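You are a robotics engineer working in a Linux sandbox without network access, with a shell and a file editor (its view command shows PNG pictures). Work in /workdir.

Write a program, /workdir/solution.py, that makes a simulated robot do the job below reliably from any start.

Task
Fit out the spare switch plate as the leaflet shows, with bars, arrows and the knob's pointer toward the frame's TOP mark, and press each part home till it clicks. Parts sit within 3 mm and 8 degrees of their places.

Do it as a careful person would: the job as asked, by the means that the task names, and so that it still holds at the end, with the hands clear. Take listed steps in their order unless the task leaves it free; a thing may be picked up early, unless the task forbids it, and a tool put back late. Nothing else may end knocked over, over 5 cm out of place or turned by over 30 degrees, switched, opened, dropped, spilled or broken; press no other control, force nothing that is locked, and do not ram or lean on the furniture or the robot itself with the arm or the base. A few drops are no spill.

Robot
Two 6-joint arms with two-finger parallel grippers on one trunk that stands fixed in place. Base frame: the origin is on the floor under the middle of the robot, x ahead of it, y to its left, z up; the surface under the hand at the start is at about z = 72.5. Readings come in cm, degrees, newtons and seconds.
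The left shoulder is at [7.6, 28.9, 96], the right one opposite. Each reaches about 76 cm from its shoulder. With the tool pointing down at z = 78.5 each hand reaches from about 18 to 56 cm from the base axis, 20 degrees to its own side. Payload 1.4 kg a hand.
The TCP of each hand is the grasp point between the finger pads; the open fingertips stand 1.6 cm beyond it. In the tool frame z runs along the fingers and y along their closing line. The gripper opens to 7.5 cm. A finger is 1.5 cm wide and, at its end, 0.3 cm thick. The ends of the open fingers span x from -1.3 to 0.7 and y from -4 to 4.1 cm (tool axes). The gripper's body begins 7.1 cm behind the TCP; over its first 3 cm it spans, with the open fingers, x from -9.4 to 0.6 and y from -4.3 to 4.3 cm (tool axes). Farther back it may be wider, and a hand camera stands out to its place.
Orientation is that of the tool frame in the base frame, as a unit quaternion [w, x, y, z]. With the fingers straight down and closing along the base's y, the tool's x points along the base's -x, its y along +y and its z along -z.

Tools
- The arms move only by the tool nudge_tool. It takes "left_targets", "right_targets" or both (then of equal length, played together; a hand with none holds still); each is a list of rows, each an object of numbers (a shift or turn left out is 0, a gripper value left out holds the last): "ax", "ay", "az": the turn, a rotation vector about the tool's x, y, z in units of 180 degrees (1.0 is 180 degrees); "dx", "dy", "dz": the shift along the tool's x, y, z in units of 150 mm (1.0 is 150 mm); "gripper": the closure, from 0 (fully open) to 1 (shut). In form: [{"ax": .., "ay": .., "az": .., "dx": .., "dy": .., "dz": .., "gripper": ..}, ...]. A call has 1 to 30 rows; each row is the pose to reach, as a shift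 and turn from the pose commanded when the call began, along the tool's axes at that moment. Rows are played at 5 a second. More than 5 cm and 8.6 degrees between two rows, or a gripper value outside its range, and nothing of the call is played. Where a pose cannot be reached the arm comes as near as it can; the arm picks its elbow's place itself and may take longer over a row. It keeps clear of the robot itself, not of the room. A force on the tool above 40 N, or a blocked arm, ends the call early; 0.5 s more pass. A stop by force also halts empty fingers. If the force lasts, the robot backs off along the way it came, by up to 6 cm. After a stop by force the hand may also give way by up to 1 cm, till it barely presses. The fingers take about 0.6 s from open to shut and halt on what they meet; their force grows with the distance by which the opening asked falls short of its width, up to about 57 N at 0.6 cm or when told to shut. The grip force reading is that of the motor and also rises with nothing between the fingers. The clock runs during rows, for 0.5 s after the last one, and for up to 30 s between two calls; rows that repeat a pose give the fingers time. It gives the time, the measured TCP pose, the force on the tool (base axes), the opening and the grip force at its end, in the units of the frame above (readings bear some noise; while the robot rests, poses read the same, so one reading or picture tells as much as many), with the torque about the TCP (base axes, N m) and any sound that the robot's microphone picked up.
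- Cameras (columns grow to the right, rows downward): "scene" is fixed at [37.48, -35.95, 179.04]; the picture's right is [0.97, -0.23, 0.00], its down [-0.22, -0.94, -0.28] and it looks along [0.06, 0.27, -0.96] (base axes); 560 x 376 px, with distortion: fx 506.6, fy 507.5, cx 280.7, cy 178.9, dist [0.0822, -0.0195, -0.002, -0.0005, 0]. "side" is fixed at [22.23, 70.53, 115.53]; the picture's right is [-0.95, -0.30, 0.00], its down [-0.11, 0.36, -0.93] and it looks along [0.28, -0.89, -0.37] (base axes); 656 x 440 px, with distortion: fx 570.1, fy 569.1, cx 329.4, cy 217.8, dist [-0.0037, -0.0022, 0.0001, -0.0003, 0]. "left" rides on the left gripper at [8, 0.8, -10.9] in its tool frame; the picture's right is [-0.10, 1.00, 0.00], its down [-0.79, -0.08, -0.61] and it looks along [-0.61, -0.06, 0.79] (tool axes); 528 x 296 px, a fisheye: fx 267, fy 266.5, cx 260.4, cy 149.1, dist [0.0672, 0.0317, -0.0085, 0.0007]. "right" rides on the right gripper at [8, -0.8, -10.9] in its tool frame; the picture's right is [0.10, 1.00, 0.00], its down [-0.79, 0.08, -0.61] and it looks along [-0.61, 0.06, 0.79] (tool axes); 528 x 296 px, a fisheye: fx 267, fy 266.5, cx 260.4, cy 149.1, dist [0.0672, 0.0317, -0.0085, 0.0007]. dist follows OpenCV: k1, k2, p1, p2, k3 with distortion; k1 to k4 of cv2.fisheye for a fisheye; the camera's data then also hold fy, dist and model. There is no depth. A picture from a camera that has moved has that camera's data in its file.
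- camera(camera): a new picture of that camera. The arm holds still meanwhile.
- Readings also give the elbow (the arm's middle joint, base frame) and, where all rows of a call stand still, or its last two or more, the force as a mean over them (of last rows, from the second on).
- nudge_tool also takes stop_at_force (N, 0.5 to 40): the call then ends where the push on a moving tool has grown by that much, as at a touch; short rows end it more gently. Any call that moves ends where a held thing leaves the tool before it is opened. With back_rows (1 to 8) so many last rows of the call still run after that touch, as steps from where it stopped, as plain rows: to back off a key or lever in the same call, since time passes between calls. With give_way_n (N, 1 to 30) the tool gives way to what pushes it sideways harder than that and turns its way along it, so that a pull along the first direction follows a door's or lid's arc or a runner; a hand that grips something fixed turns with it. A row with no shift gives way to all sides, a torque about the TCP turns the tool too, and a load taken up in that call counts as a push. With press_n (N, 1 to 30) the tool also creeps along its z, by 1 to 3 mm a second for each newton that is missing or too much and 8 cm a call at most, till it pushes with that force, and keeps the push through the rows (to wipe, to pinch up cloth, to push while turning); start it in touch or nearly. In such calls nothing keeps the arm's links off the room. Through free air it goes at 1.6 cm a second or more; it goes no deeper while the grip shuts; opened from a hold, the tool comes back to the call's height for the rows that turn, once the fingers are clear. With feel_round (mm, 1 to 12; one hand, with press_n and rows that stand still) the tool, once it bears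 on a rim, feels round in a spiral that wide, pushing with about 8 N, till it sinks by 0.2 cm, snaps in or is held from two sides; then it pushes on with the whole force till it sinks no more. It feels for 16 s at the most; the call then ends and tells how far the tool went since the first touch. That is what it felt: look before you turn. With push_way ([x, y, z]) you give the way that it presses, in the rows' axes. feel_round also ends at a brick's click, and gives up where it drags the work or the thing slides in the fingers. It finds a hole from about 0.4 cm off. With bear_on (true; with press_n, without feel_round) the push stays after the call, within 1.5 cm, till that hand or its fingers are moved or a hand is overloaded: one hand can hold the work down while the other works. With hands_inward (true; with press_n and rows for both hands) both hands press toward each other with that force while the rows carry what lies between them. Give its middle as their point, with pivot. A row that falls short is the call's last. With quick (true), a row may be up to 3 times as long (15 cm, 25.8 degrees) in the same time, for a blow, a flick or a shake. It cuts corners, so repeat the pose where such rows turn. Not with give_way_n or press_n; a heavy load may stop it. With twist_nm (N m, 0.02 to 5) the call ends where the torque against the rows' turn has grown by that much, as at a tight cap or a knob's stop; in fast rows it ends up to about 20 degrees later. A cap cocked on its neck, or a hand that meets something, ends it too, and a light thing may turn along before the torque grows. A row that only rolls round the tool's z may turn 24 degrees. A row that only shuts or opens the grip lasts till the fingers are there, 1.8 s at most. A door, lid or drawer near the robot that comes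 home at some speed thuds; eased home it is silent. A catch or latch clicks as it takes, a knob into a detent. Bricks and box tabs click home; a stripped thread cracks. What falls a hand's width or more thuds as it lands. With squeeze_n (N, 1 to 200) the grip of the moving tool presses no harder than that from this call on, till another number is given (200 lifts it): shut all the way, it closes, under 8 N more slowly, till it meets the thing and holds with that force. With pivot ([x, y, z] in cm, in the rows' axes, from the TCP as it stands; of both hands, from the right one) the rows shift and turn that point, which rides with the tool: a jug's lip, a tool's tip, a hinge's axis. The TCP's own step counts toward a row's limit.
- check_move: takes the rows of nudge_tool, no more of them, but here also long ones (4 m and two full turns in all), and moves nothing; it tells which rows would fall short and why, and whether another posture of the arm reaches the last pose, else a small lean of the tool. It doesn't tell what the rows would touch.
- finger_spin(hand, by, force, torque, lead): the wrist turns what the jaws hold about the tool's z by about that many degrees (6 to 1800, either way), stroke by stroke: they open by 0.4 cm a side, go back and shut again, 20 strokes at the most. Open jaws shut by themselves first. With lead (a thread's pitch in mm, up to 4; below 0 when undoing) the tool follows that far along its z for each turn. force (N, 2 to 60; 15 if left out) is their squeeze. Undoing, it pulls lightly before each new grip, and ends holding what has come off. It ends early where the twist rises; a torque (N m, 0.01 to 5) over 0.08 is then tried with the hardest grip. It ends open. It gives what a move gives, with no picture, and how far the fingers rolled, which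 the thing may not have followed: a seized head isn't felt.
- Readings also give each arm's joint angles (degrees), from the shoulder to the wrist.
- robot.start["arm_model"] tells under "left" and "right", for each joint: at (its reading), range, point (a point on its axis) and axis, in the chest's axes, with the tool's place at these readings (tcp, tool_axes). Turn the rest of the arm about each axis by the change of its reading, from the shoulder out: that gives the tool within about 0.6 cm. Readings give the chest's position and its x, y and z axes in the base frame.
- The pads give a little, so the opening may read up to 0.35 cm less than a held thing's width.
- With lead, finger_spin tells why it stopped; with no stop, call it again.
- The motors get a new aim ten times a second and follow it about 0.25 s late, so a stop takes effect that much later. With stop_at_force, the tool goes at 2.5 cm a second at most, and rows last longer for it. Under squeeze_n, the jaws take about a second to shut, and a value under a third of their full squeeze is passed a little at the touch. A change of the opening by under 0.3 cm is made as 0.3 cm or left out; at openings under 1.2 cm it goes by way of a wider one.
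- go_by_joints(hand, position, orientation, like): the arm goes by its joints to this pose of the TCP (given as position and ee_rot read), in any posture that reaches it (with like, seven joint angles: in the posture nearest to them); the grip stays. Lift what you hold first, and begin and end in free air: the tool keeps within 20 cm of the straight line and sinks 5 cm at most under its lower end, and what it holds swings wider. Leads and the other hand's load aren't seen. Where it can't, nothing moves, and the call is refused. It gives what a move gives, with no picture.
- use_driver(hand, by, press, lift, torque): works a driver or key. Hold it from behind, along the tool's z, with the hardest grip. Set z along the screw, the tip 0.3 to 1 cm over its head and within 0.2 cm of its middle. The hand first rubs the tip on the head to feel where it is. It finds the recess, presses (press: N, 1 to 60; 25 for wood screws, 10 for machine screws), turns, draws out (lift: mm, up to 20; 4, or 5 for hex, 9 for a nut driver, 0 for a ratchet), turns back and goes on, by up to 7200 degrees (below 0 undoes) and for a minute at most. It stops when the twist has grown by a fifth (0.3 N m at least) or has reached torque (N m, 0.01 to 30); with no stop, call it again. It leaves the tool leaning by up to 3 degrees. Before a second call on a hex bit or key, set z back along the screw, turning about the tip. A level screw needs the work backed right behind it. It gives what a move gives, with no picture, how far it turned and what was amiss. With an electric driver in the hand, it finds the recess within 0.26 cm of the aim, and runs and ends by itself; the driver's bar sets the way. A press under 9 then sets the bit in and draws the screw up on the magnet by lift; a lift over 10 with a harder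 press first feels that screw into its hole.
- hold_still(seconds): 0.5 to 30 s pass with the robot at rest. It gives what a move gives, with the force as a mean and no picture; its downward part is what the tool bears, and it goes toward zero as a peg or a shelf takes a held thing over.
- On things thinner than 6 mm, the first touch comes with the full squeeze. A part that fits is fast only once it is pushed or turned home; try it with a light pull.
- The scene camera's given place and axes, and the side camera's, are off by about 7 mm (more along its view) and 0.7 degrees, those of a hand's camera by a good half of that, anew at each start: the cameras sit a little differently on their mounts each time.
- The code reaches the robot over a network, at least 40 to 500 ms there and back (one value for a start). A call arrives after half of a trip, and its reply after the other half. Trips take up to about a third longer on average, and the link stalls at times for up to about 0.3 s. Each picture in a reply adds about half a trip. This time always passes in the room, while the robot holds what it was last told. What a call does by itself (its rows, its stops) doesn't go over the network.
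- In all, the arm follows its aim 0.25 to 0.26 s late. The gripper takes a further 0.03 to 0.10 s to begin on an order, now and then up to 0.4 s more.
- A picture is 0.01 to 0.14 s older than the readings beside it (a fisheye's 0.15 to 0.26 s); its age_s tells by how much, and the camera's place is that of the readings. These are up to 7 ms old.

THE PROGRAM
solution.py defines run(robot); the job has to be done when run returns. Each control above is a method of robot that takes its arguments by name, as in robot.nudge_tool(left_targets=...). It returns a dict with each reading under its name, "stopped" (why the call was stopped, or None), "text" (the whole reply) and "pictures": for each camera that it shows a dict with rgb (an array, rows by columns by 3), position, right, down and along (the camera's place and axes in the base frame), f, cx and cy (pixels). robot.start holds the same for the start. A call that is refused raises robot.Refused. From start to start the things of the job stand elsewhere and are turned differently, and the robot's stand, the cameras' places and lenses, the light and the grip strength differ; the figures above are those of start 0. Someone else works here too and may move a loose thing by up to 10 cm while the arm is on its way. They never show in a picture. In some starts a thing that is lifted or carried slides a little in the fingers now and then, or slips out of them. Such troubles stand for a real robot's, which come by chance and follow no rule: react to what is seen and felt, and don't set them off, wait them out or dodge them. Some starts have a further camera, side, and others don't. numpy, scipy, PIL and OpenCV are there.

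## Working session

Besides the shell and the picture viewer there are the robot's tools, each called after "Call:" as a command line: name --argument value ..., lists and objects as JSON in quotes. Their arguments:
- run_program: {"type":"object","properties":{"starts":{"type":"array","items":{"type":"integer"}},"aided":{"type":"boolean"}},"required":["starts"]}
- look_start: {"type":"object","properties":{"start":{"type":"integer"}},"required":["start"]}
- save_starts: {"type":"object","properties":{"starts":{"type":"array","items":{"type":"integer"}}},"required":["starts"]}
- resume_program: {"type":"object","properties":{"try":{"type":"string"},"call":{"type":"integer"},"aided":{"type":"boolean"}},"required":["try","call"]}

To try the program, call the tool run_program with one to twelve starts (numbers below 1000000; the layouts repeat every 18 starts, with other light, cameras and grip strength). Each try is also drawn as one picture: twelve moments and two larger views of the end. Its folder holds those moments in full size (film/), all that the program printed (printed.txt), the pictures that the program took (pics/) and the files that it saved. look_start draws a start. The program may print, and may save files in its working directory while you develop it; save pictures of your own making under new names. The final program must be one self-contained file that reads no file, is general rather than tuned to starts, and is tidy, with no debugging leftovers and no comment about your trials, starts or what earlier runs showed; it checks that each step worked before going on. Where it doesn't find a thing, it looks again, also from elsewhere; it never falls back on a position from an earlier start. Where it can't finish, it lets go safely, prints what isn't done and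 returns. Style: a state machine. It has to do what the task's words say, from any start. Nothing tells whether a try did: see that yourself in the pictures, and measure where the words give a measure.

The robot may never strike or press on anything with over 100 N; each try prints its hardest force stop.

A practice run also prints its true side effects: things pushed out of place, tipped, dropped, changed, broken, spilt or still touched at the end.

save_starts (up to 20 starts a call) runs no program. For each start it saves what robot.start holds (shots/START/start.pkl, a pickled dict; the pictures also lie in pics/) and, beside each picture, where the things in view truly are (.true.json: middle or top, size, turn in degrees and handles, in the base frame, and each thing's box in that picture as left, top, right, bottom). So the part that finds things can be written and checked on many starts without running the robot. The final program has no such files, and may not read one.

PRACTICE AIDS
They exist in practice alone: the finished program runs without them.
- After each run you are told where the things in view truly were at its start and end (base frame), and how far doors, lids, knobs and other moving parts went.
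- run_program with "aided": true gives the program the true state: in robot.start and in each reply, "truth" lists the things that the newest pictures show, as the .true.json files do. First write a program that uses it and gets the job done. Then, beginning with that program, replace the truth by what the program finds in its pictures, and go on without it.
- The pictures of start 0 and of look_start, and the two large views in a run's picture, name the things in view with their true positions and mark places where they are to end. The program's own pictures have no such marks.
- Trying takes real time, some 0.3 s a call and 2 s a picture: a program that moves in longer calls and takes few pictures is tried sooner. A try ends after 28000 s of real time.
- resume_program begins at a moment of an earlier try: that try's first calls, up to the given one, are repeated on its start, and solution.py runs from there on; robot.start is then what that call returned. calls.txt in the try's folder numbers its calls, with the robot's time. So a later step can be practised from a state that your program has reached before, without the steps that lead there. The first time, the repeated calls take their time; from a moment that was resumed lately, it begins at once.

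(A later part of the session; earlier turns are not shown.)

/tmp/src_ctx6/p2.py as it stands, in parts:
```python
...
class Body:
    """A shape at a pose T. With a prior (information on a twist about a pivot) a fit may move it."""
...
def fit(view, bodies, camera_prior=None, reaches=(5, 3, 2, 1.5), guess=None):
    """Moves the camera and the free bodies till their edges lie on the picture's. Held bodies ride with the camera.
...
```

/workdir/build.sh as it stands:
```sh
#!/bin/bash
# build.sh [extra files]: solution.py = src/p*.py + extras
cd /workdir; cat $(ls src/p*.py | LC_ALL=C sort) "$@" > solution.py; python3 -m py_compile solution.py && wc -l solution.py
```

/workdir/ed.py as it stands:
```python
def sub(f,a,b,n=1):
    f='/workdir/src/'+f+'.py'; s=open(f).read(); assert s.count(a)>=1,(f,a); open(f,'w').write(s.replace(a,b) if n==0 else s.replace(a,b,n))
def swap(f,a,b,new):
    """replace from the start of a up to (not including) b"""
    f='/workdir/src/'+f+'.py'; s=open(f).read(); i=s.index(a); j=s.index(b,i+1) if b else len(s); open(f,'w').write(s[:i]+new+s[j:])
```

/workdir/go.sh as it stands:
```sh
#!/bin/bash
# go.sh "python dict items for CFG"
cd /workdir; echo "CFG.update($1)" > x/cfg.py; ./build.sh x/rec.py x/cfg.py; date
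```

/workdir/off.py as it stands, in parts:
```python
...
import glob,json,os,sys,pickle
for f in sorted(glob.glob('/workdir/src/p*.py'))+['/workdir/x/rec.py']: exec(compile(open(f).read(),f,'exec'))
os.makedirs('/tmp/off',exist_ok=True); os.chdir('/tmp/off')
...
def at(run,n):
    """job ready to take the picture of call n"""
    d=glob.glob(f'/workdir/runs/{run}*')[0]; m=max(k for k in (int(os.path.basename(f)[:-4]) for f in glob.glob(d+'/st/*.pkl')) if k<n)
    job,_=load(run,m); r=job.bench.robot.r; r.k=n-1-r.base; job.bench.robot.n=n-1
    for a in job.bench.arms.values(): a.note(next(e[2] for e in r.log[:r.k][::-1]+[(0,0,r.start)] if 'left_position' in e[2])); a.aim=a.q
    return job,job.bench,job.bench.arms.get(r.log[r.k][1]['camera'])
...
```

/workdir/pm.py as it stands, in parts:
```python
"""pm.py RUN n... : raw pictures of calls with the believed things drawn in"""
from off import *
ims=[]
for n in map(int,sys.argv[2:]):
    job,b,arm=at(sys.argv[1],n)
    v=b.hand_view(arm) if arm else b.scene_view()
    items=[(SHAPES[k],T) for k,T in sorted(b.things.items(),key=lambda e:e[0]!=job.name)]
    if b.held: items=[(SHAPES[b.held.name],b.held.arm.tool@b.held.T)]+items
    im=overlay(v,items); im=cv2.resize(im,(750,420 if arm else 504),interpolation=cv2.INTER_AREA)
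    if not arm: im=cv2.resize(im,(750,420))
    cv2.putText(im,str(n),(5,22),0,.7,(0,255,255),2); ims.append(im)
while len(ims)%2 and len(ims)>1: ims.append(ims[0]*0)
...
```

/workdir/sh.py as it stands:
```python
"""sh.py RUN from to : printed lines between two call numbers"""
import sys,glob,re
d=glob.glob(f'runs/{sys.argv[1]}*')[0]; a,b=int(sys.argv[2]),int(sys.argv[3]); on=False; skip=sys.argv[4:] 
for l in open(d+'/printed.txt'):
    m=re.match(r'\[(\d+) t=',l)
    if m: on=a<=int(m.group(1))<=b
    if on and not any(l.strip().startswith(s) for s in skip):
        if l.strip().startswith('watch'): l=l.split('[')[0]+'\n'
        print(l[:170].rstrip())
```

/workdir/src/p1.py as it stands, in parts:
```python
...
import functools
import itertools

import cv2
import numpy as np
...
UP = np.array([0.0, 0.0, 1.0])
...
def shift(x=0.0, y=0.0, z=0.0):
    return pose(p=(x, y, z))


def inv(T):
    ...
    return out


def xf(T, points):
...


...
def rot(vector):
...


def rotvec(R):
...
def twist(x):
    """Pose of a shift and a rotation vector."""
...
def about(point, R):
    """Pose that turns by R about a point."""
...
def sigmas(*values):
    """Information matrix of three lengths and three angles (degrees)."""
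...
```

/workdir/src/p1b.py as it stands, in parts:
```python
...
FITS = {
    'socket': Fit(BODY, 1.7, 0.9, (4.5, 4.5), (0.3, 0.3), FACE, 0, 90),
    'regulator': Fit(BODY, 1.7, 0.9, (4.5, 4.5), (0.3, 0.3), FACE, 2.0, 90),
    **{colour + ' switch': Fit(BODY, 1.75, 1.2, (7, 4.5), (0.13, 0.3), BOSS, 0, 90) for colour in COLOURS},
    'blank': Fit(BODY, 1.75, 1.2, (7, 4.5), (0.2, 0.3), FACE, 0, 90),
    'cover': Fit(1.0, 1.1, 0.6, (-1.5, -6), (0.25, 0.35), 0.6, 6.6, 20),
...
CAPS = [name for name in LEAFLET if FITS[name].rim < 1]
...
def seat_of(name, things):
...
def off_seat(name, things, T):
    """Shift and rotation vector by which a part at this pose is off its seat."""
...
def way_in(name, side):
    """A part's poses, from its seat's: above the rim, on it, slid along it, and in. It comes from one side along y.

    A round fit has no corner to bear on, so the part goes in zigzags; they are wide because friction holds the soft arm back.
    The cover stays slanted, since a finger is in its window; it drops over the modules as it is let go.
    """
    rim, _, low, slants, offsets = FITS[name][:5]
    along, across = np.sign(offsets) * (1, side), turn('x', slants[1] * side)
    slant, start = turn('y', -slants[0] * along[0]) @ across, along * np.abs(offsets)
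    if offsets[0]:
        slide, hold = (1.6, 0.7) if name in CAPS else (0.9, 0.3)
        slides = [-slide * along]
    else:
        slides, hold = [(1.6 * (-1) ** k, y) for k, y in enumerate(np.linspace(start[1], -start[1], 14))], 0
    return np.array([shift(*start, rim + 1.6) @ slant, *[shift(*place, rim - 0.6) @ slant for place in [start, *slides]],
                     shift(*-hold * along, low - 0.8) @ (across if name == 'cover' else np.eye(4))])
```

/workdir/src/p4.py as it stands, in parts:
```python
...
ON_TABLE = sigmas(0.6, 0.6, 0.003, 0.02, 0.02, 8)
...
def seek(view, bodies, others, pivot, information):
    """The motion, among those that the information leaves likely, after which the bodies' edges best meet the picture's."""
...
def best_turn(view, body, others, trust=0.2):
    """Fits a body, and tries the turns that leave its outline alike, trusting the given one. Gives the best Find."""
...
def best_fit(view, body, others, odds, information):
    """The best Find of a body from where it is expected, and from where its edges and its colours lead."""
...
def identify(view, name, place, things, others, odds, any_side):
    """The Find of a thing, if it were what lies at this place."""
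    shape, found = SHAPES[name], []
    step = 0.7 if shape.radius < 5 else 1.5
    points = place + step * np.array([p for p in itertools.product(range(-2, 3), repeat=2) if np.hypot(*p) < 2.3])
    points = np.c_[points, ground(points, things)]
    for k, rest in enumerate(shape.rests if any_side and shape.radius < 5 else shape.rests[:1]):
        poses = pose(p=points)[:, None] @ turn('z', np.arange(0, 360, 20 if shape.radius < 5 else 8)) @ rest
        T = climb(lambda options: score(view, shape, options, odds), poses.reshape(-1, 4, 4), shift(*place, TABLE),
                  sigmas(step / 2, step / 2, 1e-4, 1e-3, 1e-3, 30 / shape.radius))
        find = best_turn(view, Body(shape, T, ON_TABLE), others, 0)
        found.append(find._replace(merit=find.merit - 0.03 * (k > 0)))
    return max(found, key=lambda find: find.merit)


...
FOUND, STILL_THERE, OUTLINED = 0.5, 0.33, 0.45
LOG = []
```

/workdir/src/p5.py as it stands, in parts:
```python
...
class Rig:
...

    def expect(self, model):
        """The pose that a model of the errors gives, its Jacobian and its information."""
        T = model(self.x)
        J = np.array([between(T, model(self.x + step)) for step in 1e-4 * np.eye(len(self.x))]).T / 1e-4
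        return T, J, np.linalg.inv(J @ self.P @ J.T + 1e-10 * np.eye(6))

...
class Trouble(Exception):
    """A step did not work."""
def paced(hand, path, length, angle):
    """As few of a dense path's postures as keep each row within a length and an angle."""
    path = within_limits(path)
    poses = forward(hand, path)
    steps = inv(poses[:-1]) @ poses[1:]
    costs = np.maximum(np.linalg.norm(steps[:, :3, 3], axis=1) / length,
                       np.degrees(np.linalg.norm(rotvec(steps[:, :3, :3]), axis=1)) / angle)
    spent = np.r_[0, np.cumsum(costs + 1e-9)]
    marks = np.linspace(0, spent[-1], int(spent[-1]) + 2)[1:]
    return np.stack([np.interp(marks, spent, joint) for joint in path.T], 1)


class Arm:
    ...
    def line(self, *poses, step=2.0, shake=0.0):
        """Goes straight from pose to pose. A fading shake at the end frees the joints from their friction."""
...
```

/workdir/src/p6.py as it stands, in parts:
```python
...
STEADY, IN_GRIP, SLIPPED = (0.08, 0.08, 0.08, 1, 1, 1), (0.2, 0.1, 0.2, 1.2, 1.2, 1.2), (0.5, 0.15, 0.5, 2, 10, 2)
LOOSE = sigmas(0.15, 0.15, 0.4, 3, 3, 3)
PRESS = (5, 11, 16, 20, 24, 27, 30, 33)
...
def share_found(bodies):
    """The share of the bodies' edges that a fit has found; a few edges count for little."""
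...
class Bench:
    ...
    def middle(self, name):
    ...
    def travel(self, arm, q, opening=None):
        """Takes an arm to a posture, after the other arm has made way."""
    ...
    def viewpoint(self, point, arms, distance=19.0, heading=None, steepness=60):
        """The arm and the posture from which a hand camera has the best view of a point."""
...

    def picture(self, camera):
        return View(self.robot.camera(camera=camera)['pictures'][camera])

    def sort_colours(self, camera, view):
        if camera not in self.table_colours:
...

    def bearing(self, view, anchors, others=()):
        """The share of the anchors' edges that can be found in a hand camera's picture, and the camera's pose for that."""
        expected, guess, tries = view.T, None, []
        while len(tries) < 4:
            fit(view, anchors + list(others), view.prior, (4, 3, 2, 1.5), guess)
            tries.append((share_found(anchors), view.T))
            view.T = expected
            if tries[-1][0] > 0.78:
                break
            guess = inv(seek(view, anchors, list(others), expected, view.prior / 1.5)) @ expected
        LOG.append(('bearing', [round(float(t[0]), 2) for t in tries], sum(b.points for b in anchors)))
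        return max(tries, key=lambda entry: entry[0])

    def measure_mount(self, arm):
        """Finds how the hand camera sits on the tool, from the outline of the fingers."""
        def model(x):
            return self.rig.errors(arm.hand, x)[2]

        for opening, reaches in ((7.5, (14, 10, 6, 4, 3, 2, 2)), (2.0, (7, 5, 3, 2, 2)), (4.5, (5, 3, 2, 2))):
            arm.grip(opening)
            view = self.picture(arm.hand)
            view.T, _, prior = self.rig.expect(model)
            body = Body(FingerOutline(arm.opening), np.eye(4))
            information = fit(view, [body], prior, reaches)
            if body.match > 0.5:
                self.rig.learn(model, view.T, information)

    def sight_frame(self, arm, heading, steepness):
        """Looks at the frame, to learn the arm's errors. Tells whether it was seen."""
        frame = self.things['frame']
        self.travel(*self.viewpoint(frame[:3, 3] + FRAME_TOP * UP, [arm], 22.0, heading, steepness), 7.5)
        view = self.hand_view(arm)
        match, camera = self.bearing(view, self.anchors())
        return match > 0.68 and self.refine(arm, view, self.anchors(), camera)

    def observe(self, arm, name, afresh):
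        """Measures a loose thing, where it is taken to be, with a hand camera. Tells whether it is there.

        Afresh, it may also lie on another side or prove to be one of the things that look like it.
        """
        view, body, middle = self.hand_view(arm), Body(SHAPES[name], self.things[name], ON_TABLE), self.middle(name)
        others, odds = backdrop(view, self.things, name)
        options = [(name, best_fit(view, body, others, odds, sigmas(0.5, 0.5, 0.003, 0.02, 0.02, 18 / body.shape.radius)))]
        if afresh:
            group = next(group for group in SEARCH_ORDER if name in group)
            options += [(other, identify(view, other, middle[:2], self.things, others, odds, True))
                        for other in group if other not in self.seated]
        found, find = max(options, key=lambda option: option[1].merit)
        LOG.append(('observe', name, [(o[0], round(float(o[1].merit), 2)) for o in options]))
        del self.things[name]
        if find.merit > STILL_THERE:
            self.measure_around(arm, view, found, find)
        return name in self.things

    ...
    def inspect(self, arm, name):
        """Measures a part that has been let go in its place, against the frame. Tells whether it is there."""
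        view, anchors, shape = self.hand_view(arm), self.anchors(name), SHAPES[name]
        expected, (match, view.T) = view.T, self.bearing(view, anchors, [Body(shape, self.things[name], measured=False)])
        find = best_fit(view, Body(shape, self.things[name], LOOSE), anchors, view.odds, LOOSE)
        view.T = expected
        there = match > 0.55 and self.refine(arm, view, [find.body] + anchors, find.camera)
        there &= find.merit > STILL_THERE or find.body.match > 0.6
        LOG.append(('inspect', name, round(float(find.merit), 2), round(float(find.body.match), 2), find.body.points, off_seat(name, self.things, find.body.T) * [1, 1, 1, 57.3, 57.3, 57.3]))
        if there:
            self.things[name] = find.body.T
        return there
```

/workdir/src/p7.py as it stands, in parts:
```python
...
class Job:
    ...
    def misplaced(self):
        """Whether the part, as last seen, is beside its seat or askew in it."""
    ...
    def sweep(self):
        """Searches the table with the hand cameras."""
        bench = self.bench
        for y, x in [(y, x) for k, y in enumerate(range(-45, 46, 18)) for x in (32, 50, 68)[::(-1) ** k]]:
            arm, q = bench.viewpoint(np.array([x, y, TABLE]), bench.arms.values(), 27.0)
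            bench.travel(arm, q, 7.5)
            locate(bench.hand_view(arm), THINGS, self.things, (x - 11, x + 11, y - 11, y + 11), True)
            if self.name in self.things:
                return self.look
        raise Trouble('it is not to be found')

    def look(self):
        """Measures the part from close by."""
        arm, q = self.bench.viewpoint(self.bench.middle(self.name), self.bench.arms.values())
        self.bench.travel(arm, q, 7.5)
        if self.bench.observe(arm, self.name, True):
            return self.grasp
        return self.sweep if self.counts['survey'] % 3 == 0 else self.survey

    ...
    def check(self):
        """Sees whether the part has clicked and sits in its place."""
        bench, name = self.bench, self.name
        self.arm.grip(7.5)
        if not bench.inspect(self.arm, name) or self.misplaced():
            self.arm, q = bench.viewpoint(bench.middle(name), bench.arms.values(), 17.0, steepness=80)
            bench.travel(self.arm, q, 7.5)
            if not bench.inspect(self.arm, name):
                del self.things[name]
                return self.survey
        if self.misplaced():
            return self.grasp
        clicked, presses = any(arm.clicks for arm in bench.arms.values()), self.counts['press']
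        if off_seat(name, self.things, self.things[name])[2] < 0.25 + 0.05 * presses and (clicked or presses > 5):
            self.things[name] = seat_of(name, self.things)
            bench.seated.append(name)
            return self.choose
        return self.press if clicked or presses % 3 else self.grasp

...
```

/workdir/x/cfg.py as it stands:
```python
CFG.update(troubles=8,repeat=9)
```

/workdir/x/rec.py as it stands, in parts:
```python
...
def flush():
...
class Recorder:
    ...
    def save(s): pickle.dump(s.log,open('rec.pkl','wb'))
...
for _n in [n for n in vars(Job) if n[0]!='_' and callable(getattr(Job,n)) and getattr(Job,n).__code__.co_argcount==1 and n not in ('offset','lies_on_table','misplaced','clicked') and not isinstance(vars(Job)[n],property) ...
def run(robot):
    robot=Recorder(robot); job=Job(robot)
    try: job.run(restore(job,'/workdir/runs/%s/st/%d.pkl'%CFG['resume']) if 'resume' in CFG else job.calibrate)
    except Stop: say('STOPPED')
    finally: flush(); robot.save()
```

View /workdir/v/o.jpg

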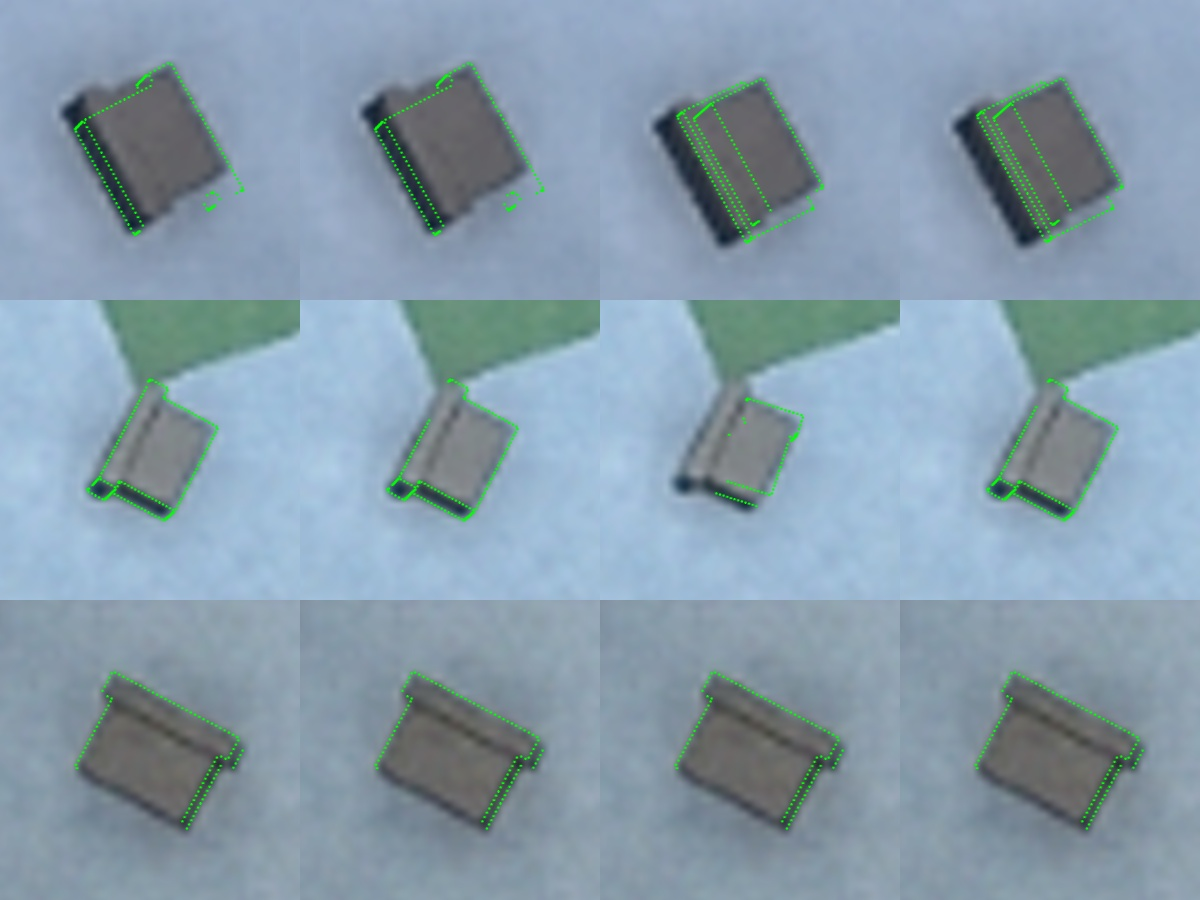

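```bash
cd /workdir && cp -r src /tmp/src_ctx8 && head -24 src/p1.py && cat ed.py && cat > e1.py <<'E'
from ed import *
sub('p1','import itertools\n','import itertools\nimport time\n')
sub('p6','''    def picture(self, camera):
        return''','''    def picture(self, camera):
        """A picture is older than the readings, so the arms first rest for a moment."""
        time.sleep(0.35)
        return''')
sub('p5','''    costs = np.maximum(np.linalg.norm(steps[:, :3, 3], axis=1) / length,
                       np.degrees(np.linalg.norm(rotvec(steps[:, :3, :3]), axis=1)) / angle)
''','''    turns = np.maximum(np.degrees(np.linalg.norm(rotvec(steps[:, :3, :3]), axis=1)), np.abs(np.diff(path, axis=0)).max(1))
    costs = np.maximum(np.linalg.norm(steps[:, :3, 3], axis=1) / length, turns / angle)
''')
sub('p5','''    def expect(self, model):''','''    def doubt(self, hand):
        """Allows for larger local offsets than usual."""
        local = self.FIRST[hand] + self.LOCAL
        self.P[local, local] += np.maximum(np.minimum(4 * self.P[local, local], 1 - self.P[local, local]), 0) + self.LOCAL_SPREAD ** 2

    def expect(self, model):''')
swap('p6','    def bearing(self','    def measure_mount','''    def bearing(self, arm, view, anchors, others=()):
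        """The share of the anchors' edges that can be found in a hand camera's picture, and the camera's pose for that."""
        expected, guess, tries = view.T, None, []
        while len(tries) < 4:
            fit(view, anchors + list(others), view.prior, (4, 3, 2, 1.5), guess)
            tries.append((share_found(anchors), view.T))
            view.T = expected
            if tries[-1][0] > 0.78:
                break
            if len(tries) > 1 and max(match for match, _ in tries) < 0.6:
                self.rig.doubt(arm.hand)
                view.prior = self.rig.expect(functools.partial(self.rig.camera, arm.hand, arm.q))[2]
            guess = inv(seek(view, anchors, list(others), expected, view.prior / 1.5)) @ expected
        LOG.append(('bearing', [round(float(t[0]), 2) for t in tries], sum(b.points for b in anchors)))
        return max(tries, key=lambda entry: entry[0])

''')
sub('p6','self.bearing(view,','self.bearing(arm, view,',0)
sub('p6','''        find = best_fit(view, Body(shape, self.things[name], LOOSE), anchors, view.odds, LOOSE)
''','''        in_line = seat_of(name, self.things) @ shift(z=np.clip(off_seat(name, self.things, self.things[name])[2], 0, FITS[name].caught))
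        finds = [best_fit(view, Body(shape, T, prior), anchors, view.odds, prior) for T, prior in ((in_line, IN_LINE), (self.things[name], LOOSE))]
        find = finds[int(finds[1].merit > finds[0].merit + 0.12)]
        LOG.append(('in line or loose', [(round(float(f.merit), 2), round(float(f.body.match), 2)) for f in finds], *[off_seat(name, self.things, f.body.T) * [1, 1, 1, 57.3, 57.3, 57.3] for f in finds]))
''')
sub('p6','LOOSE = sigmas(0.15, 0.15, 0.4, 3, 3, 3)','IN_LINE, LOOSE = sigmas(0.02, 0.02, 0.4, 1.5, 1.5, 1), sigmas(0.15, 0.15, 0.4, 3, 3, 3)')
sub('p6','''        found, find = max(options, key=lambda option: option[1].merit)
''','''        found, find = max((option for option in options if option[0] == name or option[1].merit > FOUND), key=lambda option: option[1].merit)
''')
sub('p6','''[(o[0], round(float(o[1].merit), 2)) for o in options]))''','''[(o[0], round(float(o[1].merit), 2), round(float(o[1].body.match), 2)) for o in options]))''')
sub('p4','''        find = best_turn(view, Body(shape, T, ON_TABLE), others, 0)
        found.append(find._replace(merit=find.merit - 0.03 * (k > 0)))
''','''        for angle in (0, np.pi)[:1 + (abs(rest[2, 2]) < 0.5)]:
            find = best_turn(view, Body(shape, about(xf(T, shape.centre), rot(angle * UP)) @ T, ON_TABLE), others, 0)
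            found.append(find._replace(merit=find.merit - 0.03 * (k > 0)))
''')
sub('p1b','(1.6, 0.7) if name in CAPS else (0.9, 0.3)',"(1.6, 0.7) if name in CAPS else (0.9 if name == 'cover' else 1.4, 0.3)")
E
python3 e1.py && python3 t21.py
```

```text
"""Fits out the spare switch plate, part by part, in the order of the leaflet.

Every part is a known solid. The scene camera finds it, a hand camera measures it by its edges,
a planner chooses the grips (with set-downs where it has to be stood up, turned or handed over),
and it is steered into its place by sight and pressed till it clicks.
Lengths are in cm, poses are 4 x 4 matrices. A part's own y points to TOP and its z out of its face.
"""
import collections
import contextlib
import copy
import functools
import itertools

import cv2
import numpy as np
from scipy.optimize import linear_sum_assignment
from scipy.spatial import ConvexHull
from scipy.spatial.transform import Rotation

TABLE = 72.5
UP = np.array([0.0, 0.0, 1.0])

# Colours as logarithms, relative to the table's: the range of brightness and how softly it ends,
# the range of warmth, and greenness as a line in warmth.
def sub(f,a,b,n=1):
    f='/workdir/src/'+f+'.py'; s=open(f).read(); assert s.count(a)>=1,(f,a); open(f,'w').write(s.replace(a,b) if n==0 else s.replace(a,b,n))
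def swap(f,a,b,new):
    """replace from the start of a up to (not including) b"""
    f='/workdir/src/'+f+'.py'; s=open(f).read(); i=s.index(a); j=s.index(b,i+1) if b else len(s); open(f,'w').write(s[:i]+new+s[j:])
[[ 37.   -30.25]
 [ 55.75  19.  ]
 [ 78.   -22.25]
 [ 50.    -5.  ]]
0.9030368089675903 1.0 135 (np.float64(0.7575920224189758), 0.5) [ 37.14 -30.54  73.51] [-1.   -0.    0.08]
0.9030368089675903 1.0 136 (np.float64(0.7575920224189758), 0.5) [ 37.14 -30.54  73.51] [-1.   -0.    0.08]
0.9030368089675903 1.0 135 (np.float64(0.7575920224189758), 0.5) [ 37.14 -30.54  73.51] [-1.    0.    0.08]
0.9030368089675903 1.0 136 (np.float64(0.7575920224189758), 0.5) [ 37.14 -30.54  73.51] [-1.   -0.    0.08]
[[ 45.75 -41.  ]
 [ 22.25 -50.25]
 [ 65.75 -40.  ]
 [ 63.25 -30.  ]]
0.8191025814507988 0.8902439024390244 82 (np.float64(0.8589551448822021), 0.5) [ 45.99 -41.44  73.51] [-1.   -0.    0.08]
0.8191025814507988 0.8902439024390244 82 (np.float64(0.8589551448822021), 0.5) [ 45.99 -41.44  73.51] [-1.   -0.    0.08]
0.8334429026341093 1.0 39 (np.float64(0.6586072565852732), 0.5) [ 45.38 -41.63  74.59] [-0.    0.99  0.15]
0.8191025814507988 0.8902439024390244 82 (np.float64(0.8589551448822021), 0.5) [ 45.99 -41.44  73.51] [-1.    0.    0.08]
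[[ 50.75 -18.25]
 [ 44.25  16.  ]
 [ 76.25   2.5 ]
 [ 78.75 -10.5 ]]
0.9281548324026813 0.9811320754716981 53 (np.float64(0.8764568567276001), 0.5) [ 50.84 -18.45  73.51] [-1.   -0.    0.08]
0.9281548324026813 0.9811320754716981 53 (np.float64(0.8764568567276001), 0.5) [ 50.84 -18.45  73.51] [-1.   -0.    0.08]
0.9281548324026813 0.9811320754716981 53 (np.float64(0.8764568567276001), 0.5) [ 50.84 -18.45  73.51] [-1.   -0.    0.08]
0.9281548324026813 0.9811320754716981 53 (np.float64(0.8764568567276001), 0.5) [ 50.84 -18.45  73.51] [-1.   -0.    0.08]
```

```bash
cd /workdir && cat > e2.py <<'E'
from ed import *
sub('p5','np.maximum(np.minimum(4 * self.P[local, local], 1 - self.P[local, local]), 0) + self.LOCAL_SPREAD ** 2','(3 * self.LOCAL_SPREAD) ** 2')
sub('p6','in tries) < 0.6:','in tries) < 0.5:')
sub('p6','''        in_line = seat_of(name, self.things) @ shift(z=np.clip(off_seat(name, self.things, self.things[name])[2], 0, FITS[name].caught))
''','''        *_, height, _, _, yaw = off_seat(name, self.things, self.things[name])
        in_line = seat_of(name, self.things) @ twist(np.array([0, 0, np.clip(height, 0, FITS[name].caught), 0, 0, yaw]))
''')
sub('p6','sigmas(0.02, 0.02, 0.4, 1.5, 1.5, 1)','sigmas(0.02, 0.02, 0.4, 1.5, 1.5, 3)')
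sub('p6','''        if find.merit > STILL_THERE:
            self.measure_around''','''        if find.merit > STILL_THERE or find.body.match > 0.8:
            self.measure_around''')
sub('p7','''        arm, q = self.bench.viewpoint(self.bench.middle(self.name), self.bench.arms.values())
''','''        steepness = (75, 60, 45)[self.counts['survey'] % 3]
        arm, q = self.bench.viewpoint(self.bench.middle(self.name), self.bench.arms.values(), steepness=steepness)
''')
swap('p7','        if not bench.inspect(self.arm, name) or self.misplaced():','        if self.misplaced():\n            return self.grasp','''        seen = bench.inspect(self.arm, name)
        for steepness in (80, 50):
            if not seen or self.misplaced():
                self.arm, q = bench.viewpoint(bench.middle(name), bench.arms.values(), 17.0, steepness=steepness)
                bench.travel(self.arm, q, 7.5)
                seen |= bench.inspect(self.arm, name)
        if not seen:
            del self.things[name]
            return self.survey
''')
sub('p7','''        raise Trouble('it is not to be found')
''','''        if not self.counts['insert']:
            raise Trouble('it is not to be found')
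        self.things[self.name] = seat_of(self.name, self.things)
        return self.check
''')
sub('p7','"""Searches the table with the hand cameras."""','"""Searches the table with the hand cameras, and last the part\'s seat if it has been there."""')
s=open('x/rec.py').read()
s=s.replace("def run(robot):\n",'''import builtins,re
LINES=[]
AB=dict(calibrate='CAL',choose='',survey='sv',sweep='SWEEP',look='lk',grasp='gr',fetch='FETCH',carry='ca',set_down='sd',gauge='ga',insert='in',press='pr',check='ck',recover='RECOVER',finish='FIN')
def summary(lines,every=False):
    out=[]; cur=None; line=''
    plain=lambda line: re.fullmatch(r' (sv lk gr ca( sd lk gr ca)?( ga)? in pr \\* ck|CAL.0.)',line.split(':',1)[1])
    for l in lines:
        m=re.match(r'\\[(\\d+) t=(\\d+) cpu=(\\d+)\\] (.*) (\\w+)$',l)
        if m:
            n,t,cpu,name,st=m.groups()
            if st=='choose': continue
            if name!=cur:
                if line and (every or not plain(line)): out.append(line)
                cur=name; line=f'{name} @{n}:'
            a=AB.get(st,st); line+=' '+a+(f'({n})' if a.isupper() or line.split().count(a)>=1+(st in('look','grasp','carry')) else '')
        elif l.startswith('    ODD'): line+=' *' if "'snap'" in l else '' if 'left the tool' in l else ' {'+l.strip()[4:70]+'}'
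        elif not l.startswith(' '): line+=' <'+l.strip().replace('; the commanded pose is now the measured one','')[:90]+'>'
    return '\\n'.join(out+[line])
def run(robot):
    global print
    print=lambda *a: LINES.append(' '.join(map(str,a)))
''').replace("finally: flush(); robot.save()","finally: flush(); robot.save(); open('log.txt','w').write('\\n'.join(LINES)+'\\n'); builtins.print(summary(LINES))")
open('x/rec.py','w').write(s)
s=open('sh.py').read().replace("open(d+'/printed.txt')","open((glob.glob(d+'/log.txt')+[d+'/printed.txt'])[0])"); open('sh.py','w').write(s)
E
python3 e2.py && cat > t22.py <<'E'
from off import *
for run,n,name in (('028_start19',113,'regulator'),('028_start19',123,'regulator'),('028_start19',125,'regulator'),('028_start22',677,'red rocker'),('028_start22',679,'red rocker'),('028_start22',681,'red rocker'),('028_start18',690,'knob')):
    job,b,arm=at(run,n); print(run,n,b.inspect(arm,name)); flush()
E
python3 t22.py
```

```text
028_start19 113 True
    bearing [0.3, 0.93] 389
    in line or loose [(0.79, 0.73), (0.8, 0.74)] [-0.02 -0.02  0.4  -0.87  0.7   0.94] [ 0.1   0.01  0.41 -0.35 -0.87  0.94]
    inspect regulator 0.79 0.73 99 [-0.02 -0.03  0.39 -0.95  0.66  0.96]
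028_start19 123 True
    bearing [0.27, 0.4, 0.92] 482
    in line or loose [(0.88, 0.83), (0.89, 0.84)] [-0.01 -0.01  0.16 -0.28  0.34 -0.17] [ 0.03 -0.01  0.17 -0.21 -0.19 -0.17]
    inspect regulator 0.88 0.83 121 [-0.01 -0.02  0.15 -0.53  0.34 -0.17]
028_start19 125 True
    bearing [0.22, 0.32, 0.84] 473
    in line or loose [(0.99, 0.92), (0.98, 0.91)] [ 0.02  0.01  0.15  0.15 -0.12 -0.05] [ 0.06  0.02  0.18  0.29 -0.63 -0.16]
    inspect regulator 0.99 0.92 105 [ 0.02  0.    0.15 -0.26 -0.07 -0.01]
028_start22 677 True
    bearing [0.84] 474
    in line or loose [(0.97, 0.95), (0.91, 0.91)] [-0.   -0.02  0.35 -1.48  1.83  0.4 ] [ 0.17 -0.12  0.65 -3.6   1.28  1.42]
    inspect red rocker 0.97 0.95 153 [-0.   -0.02  0.3  -1.43  2.01  0.28]
028_start22 679 True
    bearing [0.87] 543
    in line or loose [(0.98, 0.95), (0.97, 0.96)] [-0.01 -0.02  0.31 -1.52  2.32  0.23] [ 0.21 -0.15  0.71 -4.62  1.07  1.66]
    inspect red rocker 0.98 0.92 160 [-0.01 -0.02  0.31 -1.56  2.59  0.28]
028_start22 681 True
    bearing [0.84] 462
    in line or loose [(1.0, 0.98), (0.98, 0.97)] [-0.   -0.02  0.34 -1.55  1.54  0.39] [ 0.17 -0.12  0.65 -4.29  1.21  1.48]
    inspect red rocker 1.0 0.98 153 [-0.   -0.02  0.32 -1.51  1.6   0.35]
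028_start18 690 True
    bearing [0.88] 476
    in line or loose [(0.91, 0.85), (0.96, 0.89)] [-0.01  0.01 -0.09  0.36  1.06  3.14] [-0.05  0.01 -0.13  0.39  2.95  2.42]
    inspect knob 0.91 0.8 93 [-0.01  0.01 -0.05  0.18  0.54  3.81]
```

```bash
cd /workdir && ./go.sh "troubles=8,repeat=9"
```

```text
1959 solution.py
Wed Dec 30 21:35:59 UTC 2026
```

Call:
run_program --starts '[37,20,21,23,24,25]'

```text
start 37: the program ran to its end; ended at 1387 s after 670 calls; force stops 0; side effects: none; picture: runs/029_start37/film.png
truly, at the start (base frame, cm): socket module middle [40.5, -20.4, 74.1], turned 91.0 degrees; fan regulator middle [43.8, 22.1, 74.5], turned -97.0 degrees; blank module middle [45.6, -42.4, 73.5], turned -137.0 degrees; blue switch module middle [47.0, -12.3, 73.5], turned 58.0 degrees; blue barred rocker middle [66.0, -40.8, 74.6], turned -77.0 degrees; yellow switch module middle [49.6, -28.4, 73.5], turned 82.0 degrees; yellow barred rocker middle [63.6, -30.6, 74.6], turned -77.0 degrees; red switch module middle [61.8, -21.1, 73.5], turned -140.0 degrees; red barred rocker middle [64.8, -35.7, 74.6], turned -77.0 degrees; regulator knob middle [37.2, 1.1, 73.2], turned -98.0 degrees; socket guard middle [54.5, -15.0, 73.6], turned 136.0 degrees; plate cover middle [66.7, -0.5, 75.7], turned -92.0 degrees; rocker board middle [64.8, -35.7, 73.5], turned -77.0 degrees
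truly, at the end (base frame, cm): socket module middle [53.0, 9.5, 75.7], turned -91.0 degrees; fan regulator middle [53.0, 2.8, 76.2], turned -90.0 degrees; blank module middle [53.0, -5.1, 75.7], turned -90.0 degrees; blue switch module middle [53.0, 6.2, 75.9], turned 90.0 degrees; blue barred rocker middle [66.0, -40.8, 74.6], turned -77.0 degrees; yellow switch module middle [53.0, -0.6, 75.9], turned -90.0 degrees; yellow barred rocker middle [63.6, -30.6, 74.6], turned -77.0 degrees; red switch module middle [53.0, -2.8, 75.9], turned -90.0 degrees; red barred rocker middle [64.8, -35.7, 74.6], turned -77.0 degrees; regulator knob middle [37.2, 1.1, 73.2], turned -98.0 degrees; socket guard middle [54.5, -15.0, 73.6], turned 136.0 degrees; plate cover middle [69.4, -0.7, 74.6], turned -94.0 degrees
red switch @211: sv lk gr ca sd lk gr ca ca(241) in ca(252) in(255) pr * <red switch: the right arm fell short> RECOVER(276) pr(276) {287 {'stopped in row 2 (right hand)': 'the arm was blocked (hand o} ck
cover @344: sv lk gr lk gr <cover: the fingers did not shut on it as they should> RECOVER(361) sv(362) SWEEP(368) <cover: it is not to be found> RECOVER(406) sv(406) SWEEP(412) <cover: it is not to be found> RECOVER(450) sv(450) SWEEP(456) <cover: it is not to be found> RECOVER(494) sv(494) SWEEP(500) <cover: it is not to be found> RECOVER(538) sv(538) SWEEP(544) <cover: it is not to be found> RECOVER(582) sv(582) SWEEP(588) <cover: it is not to be found> RECOVER(626) sv(626) SWEEP(632) <cover: it is not to be found> RECOVER(670) <STOPPED>

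start 20: the program ran to its end; ended at 1264 s after 661 calls; force stops 0; side effects: blue rocker is still touched; picture: runs/029_start20/film.png
truly, at the start (base frame, cm): socket module middle [50.1, -19.2, 74.1], turned 60.0 degrees; fan regulator middle [41.4, 19.8, 74.5], turned 29.0 degrees; blank module middle [73.0, 8.1, 73.5], turned -178.0 degrees; blue switch module middle [43.3, 4.2, 73.5], turned -85.0 degrees; blue barred rocker middle [70.2, -13.6, 74.6], turned -65.0 degrees; yellow switch module middle [74.5, 20.0, 73.5], turned 49.0 degrees; yellow barred rocker middle [65.9, -4.1, 74.6], turned -65.0 degrees; red switch module middle [58.9, 3.6, 73.5], turned -57.0 degrees; red barred rocker middle [68.1, -8.9, 74.6], turned -65.0 degrees; regulator knob middle [33.9, 20.8, 73.2], turned -62.0 degrees; socket guard middle [46.0, 10.9, 73.6], turned -60.0 degrees; plate cover middle [64.3, 24.4, 75.7], turned -86.0 degrees; cream towel middle [66.4, -43.7, 74.3], its own corners [[55.8, -48.3, 73.0], [64.9, -51.4, 73.0], [78.3, -55.0, 72.9], [57.8, -44.1, 78.2]], 32% lying open; cover rest middle [64.3, 24.4, 73.9], turned -86.0 degrees
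truly, at the end (base frame, cm): socket module middle [53.0, 29.5, 75.7], turned -90.0 degrees; fan regulator middle [53.0, 22.8, 76.2], turned -90.0 degrees; blank module middle [53.0, 14.9, 75.7], turned 90.0 degrees; blue switch module middle [53.0, 26.2, 75.9], turned -90.0 degrees; blue barred rocker middle [52.8, 25.4, 80.4], turned -90.0 degrees; yellow switch module middle [53.0, 19.4, 75.9], turned 90.0 degrees; yellow barred rocker middle [65.9, -4.1, 74.6], turned -65.0 degrees; red switch module middle [53.0, 17.2, 75.9], turned 90.0 degrees; red barred rocker middle [68.1, -8.8, 74.6], turned -65.0 degrees; regulator knob middle [33.9, 20.8, 73.2], turned -62.0 degrees; socket guard middle [46.0, 10.9, 73.6], turned -60.0 degrees; plate cover middle [53.0, 19.2, 77.2], turned -89.0 degrees; cover rest middle [64.3, 24.4, 73.9], turned -86.0 degrees; rocker board middle [68.1, -8.8, 73.5], turned -65.0 degrees; switch plate leaflet middle [92.6, 21.0, 85.8], turned -98.0 degrees
socket @33: sv lk gr ca sd lk gr sv(57) lk(60) gr(62) ca in pr * ck
yellow switch @161: sv lk gr FETCH(164) lk gr FETCH(175) lk(184) gr(186) ca sd lk(202) gr(204) ca in pr * ck
blank @287: sv lk gr ca sd lk gr ca sd(320) lk(325) gr(327) ca(335) in pr * ck
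cover @361: sv lk gr ca in pr ck pr(400) ck(414) pr(416) ck(430) gr ca ca(442) in(445) pr(455) ck(469) pr(471) ck(485) pr(487) ck(501)
blue rocker @503: sv lk gr ca sd lk gr ca ga in ca(548) ga(551) in(557) ca(564) ga(567) in(574) ca(577) ga(580) in(586) ca(593) ga(596) in(602) ca(609) sd(613) lk(618) gr(620) ca(627) ga(631) in(637) ca(644) ga(647) in(653) ca(661) <STOPPED>

start 21: the program ran to its end; ended at 1766 s after 785 calls; force stops 0; side effects: none; picture: runs/029_start21/film.png
truly, at the start (base frame, cm): socket module middle [53.8, -17.2, 74.1], turned -89.0 degrees; fan regulator middle [43.0, -2.2, 74.5], turned -136.0 degrees; blank module middle [57.8, -25.5, 73.5], turned 16.0 degrees; blue switch module middle [34.0, -18.8, 73.5], turned -40.0 degrees; blue barred rocker middle [64.9, -34.6, 74.6], turned -96.0 degrees; yellow switch module middle [50.0, -27.7, 73.5], turned -50.0 degrees; yellow barred rocker middle [66.0, -24.3, 74.6], turned -96.0 degrees; red switch module middle [36.4, -41.2, 73.5], turned 45.0 degrees; red barred rocker middle [65.4, -29.4, 74.6], turned -96.0 degrees; regulator knob middle [48.1, 26.9, 73.2], turned -166.0 degrees; socket guard middle [60.5, -10.7, 73.6], turned -150.0 degrees; plate cover middle [64.1, 6.7, 75.7], turned -85.0 degrees
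truly, at the end (base frame, cm): socket module middle [53.0, 9.5, 75.7], turned -90.0 degrees; fan regulator middle [53.0, 2.8, 76.2], turned -89.0 degrees; blank module middle [53.0, -5.1, 75.7], turned -90.0 degrees; blue switch module middle [53.0, 6.1, 75.9], turned 91.0 degrees; blue barred rocker middle [53.0, 6.1, 77.7], turned -89.0 degrees; yellow switch module middle [53.0, -0.6, 75.9], turned -89.0 degrees; yellow barred rocker middle [53.0, -0.6, 77.7], turned -89.0 degrees; red switch module middle [53.0, -2.8, 75.9], turned -90.0 degrees; red barred rocker middle [53.0, -2.8, 77.7], turned -90.0 degrees; regulator knob middle [53.0, 2.8, 78.1], turned -91.0 degrees; socket guard middle [53.0, 9.5, 77.7], turned -90.0 degrees; plate cover middle [53.0, 2.8, 76.9], turned -90.0 degrees
blank @231: sv lk gr ca in ca ca(254) in(257) ca(264) in(267) pr * ck
blue rocker @323: sv lk gr ca ga in ca ga(353) in(359) ca(366) ga(369) in(375) ca(382) ga(385) in(391) ca(398) ga(401) in(407) ca(414) sd lk gr ca(433) ga(437) in(443) ca(450) ga(453) in(459) <blue rocker: the left arm fell short> RECOVER(466) ca(467) ga(470) in(476) pr * ck
yellow rocker @497: sv lk gr <yellow rocker: the fingers did not shut on it as they should> RECOVER(511) sv(512) lk gr ca ga in pr * ck
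red rocker @554: sv lk gr <red rocker: the fingers did not shut on it as they should> RECOVER(565) sv(566) lk gr ca sd lk(584) gr(586) ca ga in pr * ck
knob @682: sv lk gr ca ga in <knob: the left arm fell short> RECOVER(711) ca ga(715) in(721) ca(730) sd lk gr ca(749) ga(753) in(759) pr * ck
None @782: FIN(782) <The switch plate is fitted out.>

start 23: the program ran to its end; ended at 1291 s after 636 calls; force stops 1, the hardest at 48 N; side effects: none; picture: runs/029_start23/film.png
truly, at the start (base frame, cm): socket module middle [36.1, 12.3, 74.1], turned 35.0 degrees; fan regulator middle [41.2, 22.1, 74.5], turned -151.0 degrees; blank module middle [42.6, -15.4, 73.5], turned 121.0 degrees; blue switch module middle [58.1, -33.5, 73.5], turned -90.0 degrees; blue barred rocker middle [56.4, -22.4, 74.6], turned -118.0 degrees; yellow switch module middle [32.3, -9.0, 73.5], turned 47.0 degrees; yellow barred rocker middle [61.2, -13.2, 74.6], turned -118.0 degrees; red switch module middle [39.1, -0.5, 73.5], turned -97.0 degrees; red barred rocker middle [58.8, -17.8, 74.6], turned -118.0 degrees; regulator knob middle [34.2, 21.5, 73.2], turned 173.0 degrees; socket guard middle [45.1, -36.2, 73.6], turned 11.0 degrees; plate cover middle [59.6, 6.1, 75.7], turned -94.0 degrees; cover rest middle [59.6, 6.1, 73.9], turned -94.0 degrees
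truly, at the end (base frame, cm): socket module middle [48.0, 14.5, 75.7], turned -90.0 degrees; fan regulator middle [48.0, 7.8, 76.2], turned -90.0 degrees; blank module middle [48.0, -0.1, 75.7], turned -89.0 degrees; blue switch module middle [48.0, 11.2, 75.9], turned 91.0 degrees; blue barred rocker middle [48.0, 11.2, 77.7], turned -90.0 degrees; yellow switch module middle [48.0, 4.4, 75.9], turned 90.0 degrees; yellow barred rocker middle [48.0, 4.4, 77.7], turned -90.0 degrees; red switch module middle [48.0, 2.2, 75.9], turned 90.0 degrees; red barred rocker middle [48.0, 2.2, 77.7], turned -90.0 degrees; regulator knob middle [48.0, 7.8, 78.1], turned -93.0 degrees; socket guard middle [48.0, 14.5, 77.7], turned -90.0 degrees; plate cover middle [48.0, 7.8, 76.9], turned -90.0 degrees
blue switch @103: sv lk gr ca ca sd lk gr ca(136) in pr * ck
blank @268: sv lk gr lk gr lk(284) gr(286) ca in ca in(307) pr * ck
guard @509: sv lk gr ca sd lk gr ca ga in ca(559) ga(562) in(568) pr * ck
None @633: FIN(633) <The switch plate is fitted out.>

start 24: the program ran to its end; ended at 1278 s after 603 calls; force stops 0; side effects: none; picture: runs/029_start24/film.png
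truly, at the start (base frame, cm): socket module middle [38.3, -22.3, 74.1], turned -98.0 degrees; fan regulator middle [37.8, 14.0, 74.5], turned -72.0 degrees; blank module middle [33.9, -5.5, 73.5], turned -60.0 degrees; blue switch module middle [60.2, -13.3, 73.5], turned -10.0 degrees; blue barred rocker middle [60.1, -30.5, 74.6], turned -83.0 degrees; yellow switch module middle [42.2, -35.7, 73.5], turned 172.0 degrees; yellow barred rocker middle [58.8, -20.2, 74.6], turned -83.0 degrees; red switch module middle [49.1, -18.7, 73.5], turned -46.0 degrees; red barred rocker middle [59.4, -25.4, 74.6], turned -83.0 degrees; regulator knob middle [55.9, 29.5, 73.2], turned 101.0 degrees; socket guard middle [48.1, -10.2, 73.6], turned -51.0 degrees; plate cover middle [63.9, 11.2, 75.7], turned -105.0 degrees; cream towel middle [61.4, -58.7, 74.3], its own corners [[50.8, -63.3, 73.0], [59.9, -66.4, 73.0], [73.3, -70.0, 72.9], [52.8, -59.1, 78.2]], 32% lying open; cover rest middle [63.9, 11.2, 73.9], turned -105.0 degrees
truly, at the end (base frame, cm): socket module middle [48.0, 14.5, 75.7], turned -90.0 degrees; fan regulator middle [48.0, 7.8, 76.2], turned -90.0 degrees; blank module middle [48.0, -0.1, 75.7], turned -90.0 degrees; blue switch module middle [48.0, 11.2, 75.9], turned 90.0 degrees; blue barred rocker middle [48.0, 11.2, 77.7], turned -89.0 degrees; yellow switch module middle [48.0, 4.4, 75.9], turned 90.0 degrees; yellow barred rocker middle [48.0, 4.4, 77.7], turned -89.0 degrees; red switch module middle [48.0, 2.2, 75.9], turned 90.0 degrees; red barred rocker middle [48.0, 2.2, 77.7], turned -90.0 degrees; regulator knob middle [48.0, 7.8, 78.1], turned -87.0 degrees; socket guard middle [48.0, 14.5, 77.7], turned -89.0 degrees;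 plate cover middle [48.0, 7.8, 76.9], turned -90.0 degrees
red switch @228: sv lk gr ca ca in ca(258) in(261) pr * ck
None @600: FIN(600) <The switch plate is fitted out.>

start 25: the program ran to its end; ended at 1679 s after 664 calls; force stops 0; side effects: none; picture: runs/029_start25/film.png
truly, at the start (base frame, cm): socket module middle [38.7, 15.4, 74.1], turned -156.0 degrees; fan regulator middle [31.1, 19.3, 74.5], turned 146.0 degrees; blank module middle [63.2, -19.4, 73.5], turned 82.0 degrees; blue switch module middle [44.8, -10.7, 73.5], turned -50.0 degrees; blue barred rocker middle [55.6, -29.7, 74.6], turned -88.0 degrees; yellow switch module middle [39.0, -1.1, 73.5], turned 16.0 degrees; yellow barred rocker middle [55.3, -19.3, 74.6], turned -88.0 degrees; red switch module middle [36.8, -12.3, 73.5], turned -12.0 degrees; red barred rocker middle [55.4, -24.5, 74.6], turned -88.0 degrees; regulator knob middle [70.7, 3.7, 73.2], turned -46.0 degrees; socket guard middle [38.4, 7.0, 73.6], turned -127.0 degrees; plate cover middle [59.1, 19.5, 75.7], turned -84.0 degrees; rocker board middle [55.4, -24.5, 73.5], turned -88.0 degrees; cover rest middle [59.1, 19.5, 73.9], turned -84.0 degrees
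truly, at the end (base frame, cm): socket module middle [48.0, 19.5, 75.7], turned -90.0 degrees; fan regulator middle [48.0, 12.8, 76.2], turned -89.0 degrees; blank module middle [48.0, 4.9, 75.7], turned -90.0 degrees; blue switch module middle [48.0, 16.2, 75.9], turned 90.0 degrees; blue barred rocker middle [48.0, 16.1, 77.7], turned -90.0 degrees; yellow switch module middle [48.0, 9.4, 75.9], turned -89.0 degrees; yellow barred rocker middle [48.0, 9.4, 77.7], turned -89.0 degrees; red switch module middle [48.0, 7.1, 75.9], turned -90.0 degrees; red barred rocker middle [48.0, 7.1, 77.7], turned -91.0 degrees; regulator knob middle [62.4, 9.1, 73.2], turned -24.0 degrees; socket guard middle [48.0, 19.5, 77.7], turned -91.0 degrees; plate cover middle [48.0, 12.8, 76.9], turned -90.0 degrees; cover rest middle [59.1, 19.5, 73.9], turned -84.0 degrees; switch plate leaflet middle [88.0, 2.5, 85.8], turned -91.0 degrees; rocker board middle [55.4, -24.5, 73.5], turned -88.0 degrees
blue switch @102: sv lk gr ca in pr ck pr(143) * ck(153)
guard @517: sv lk gr ca ga in ca ga(548) in(554) pr * ck
knob @576: sv lk gr FETCH(579) lk sv(592) lk(595) gr FETCH(597) lk(608) sv(612) lk(615) gr(617) FETCH(617) lk(627) gr(631) FETCH(631) lk(639) gr(641) FETCH(641) lk(649) gr(651) FETCH(651) lk(654) gr(656) FETCH(656) lk(664) <STOPPED>
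```

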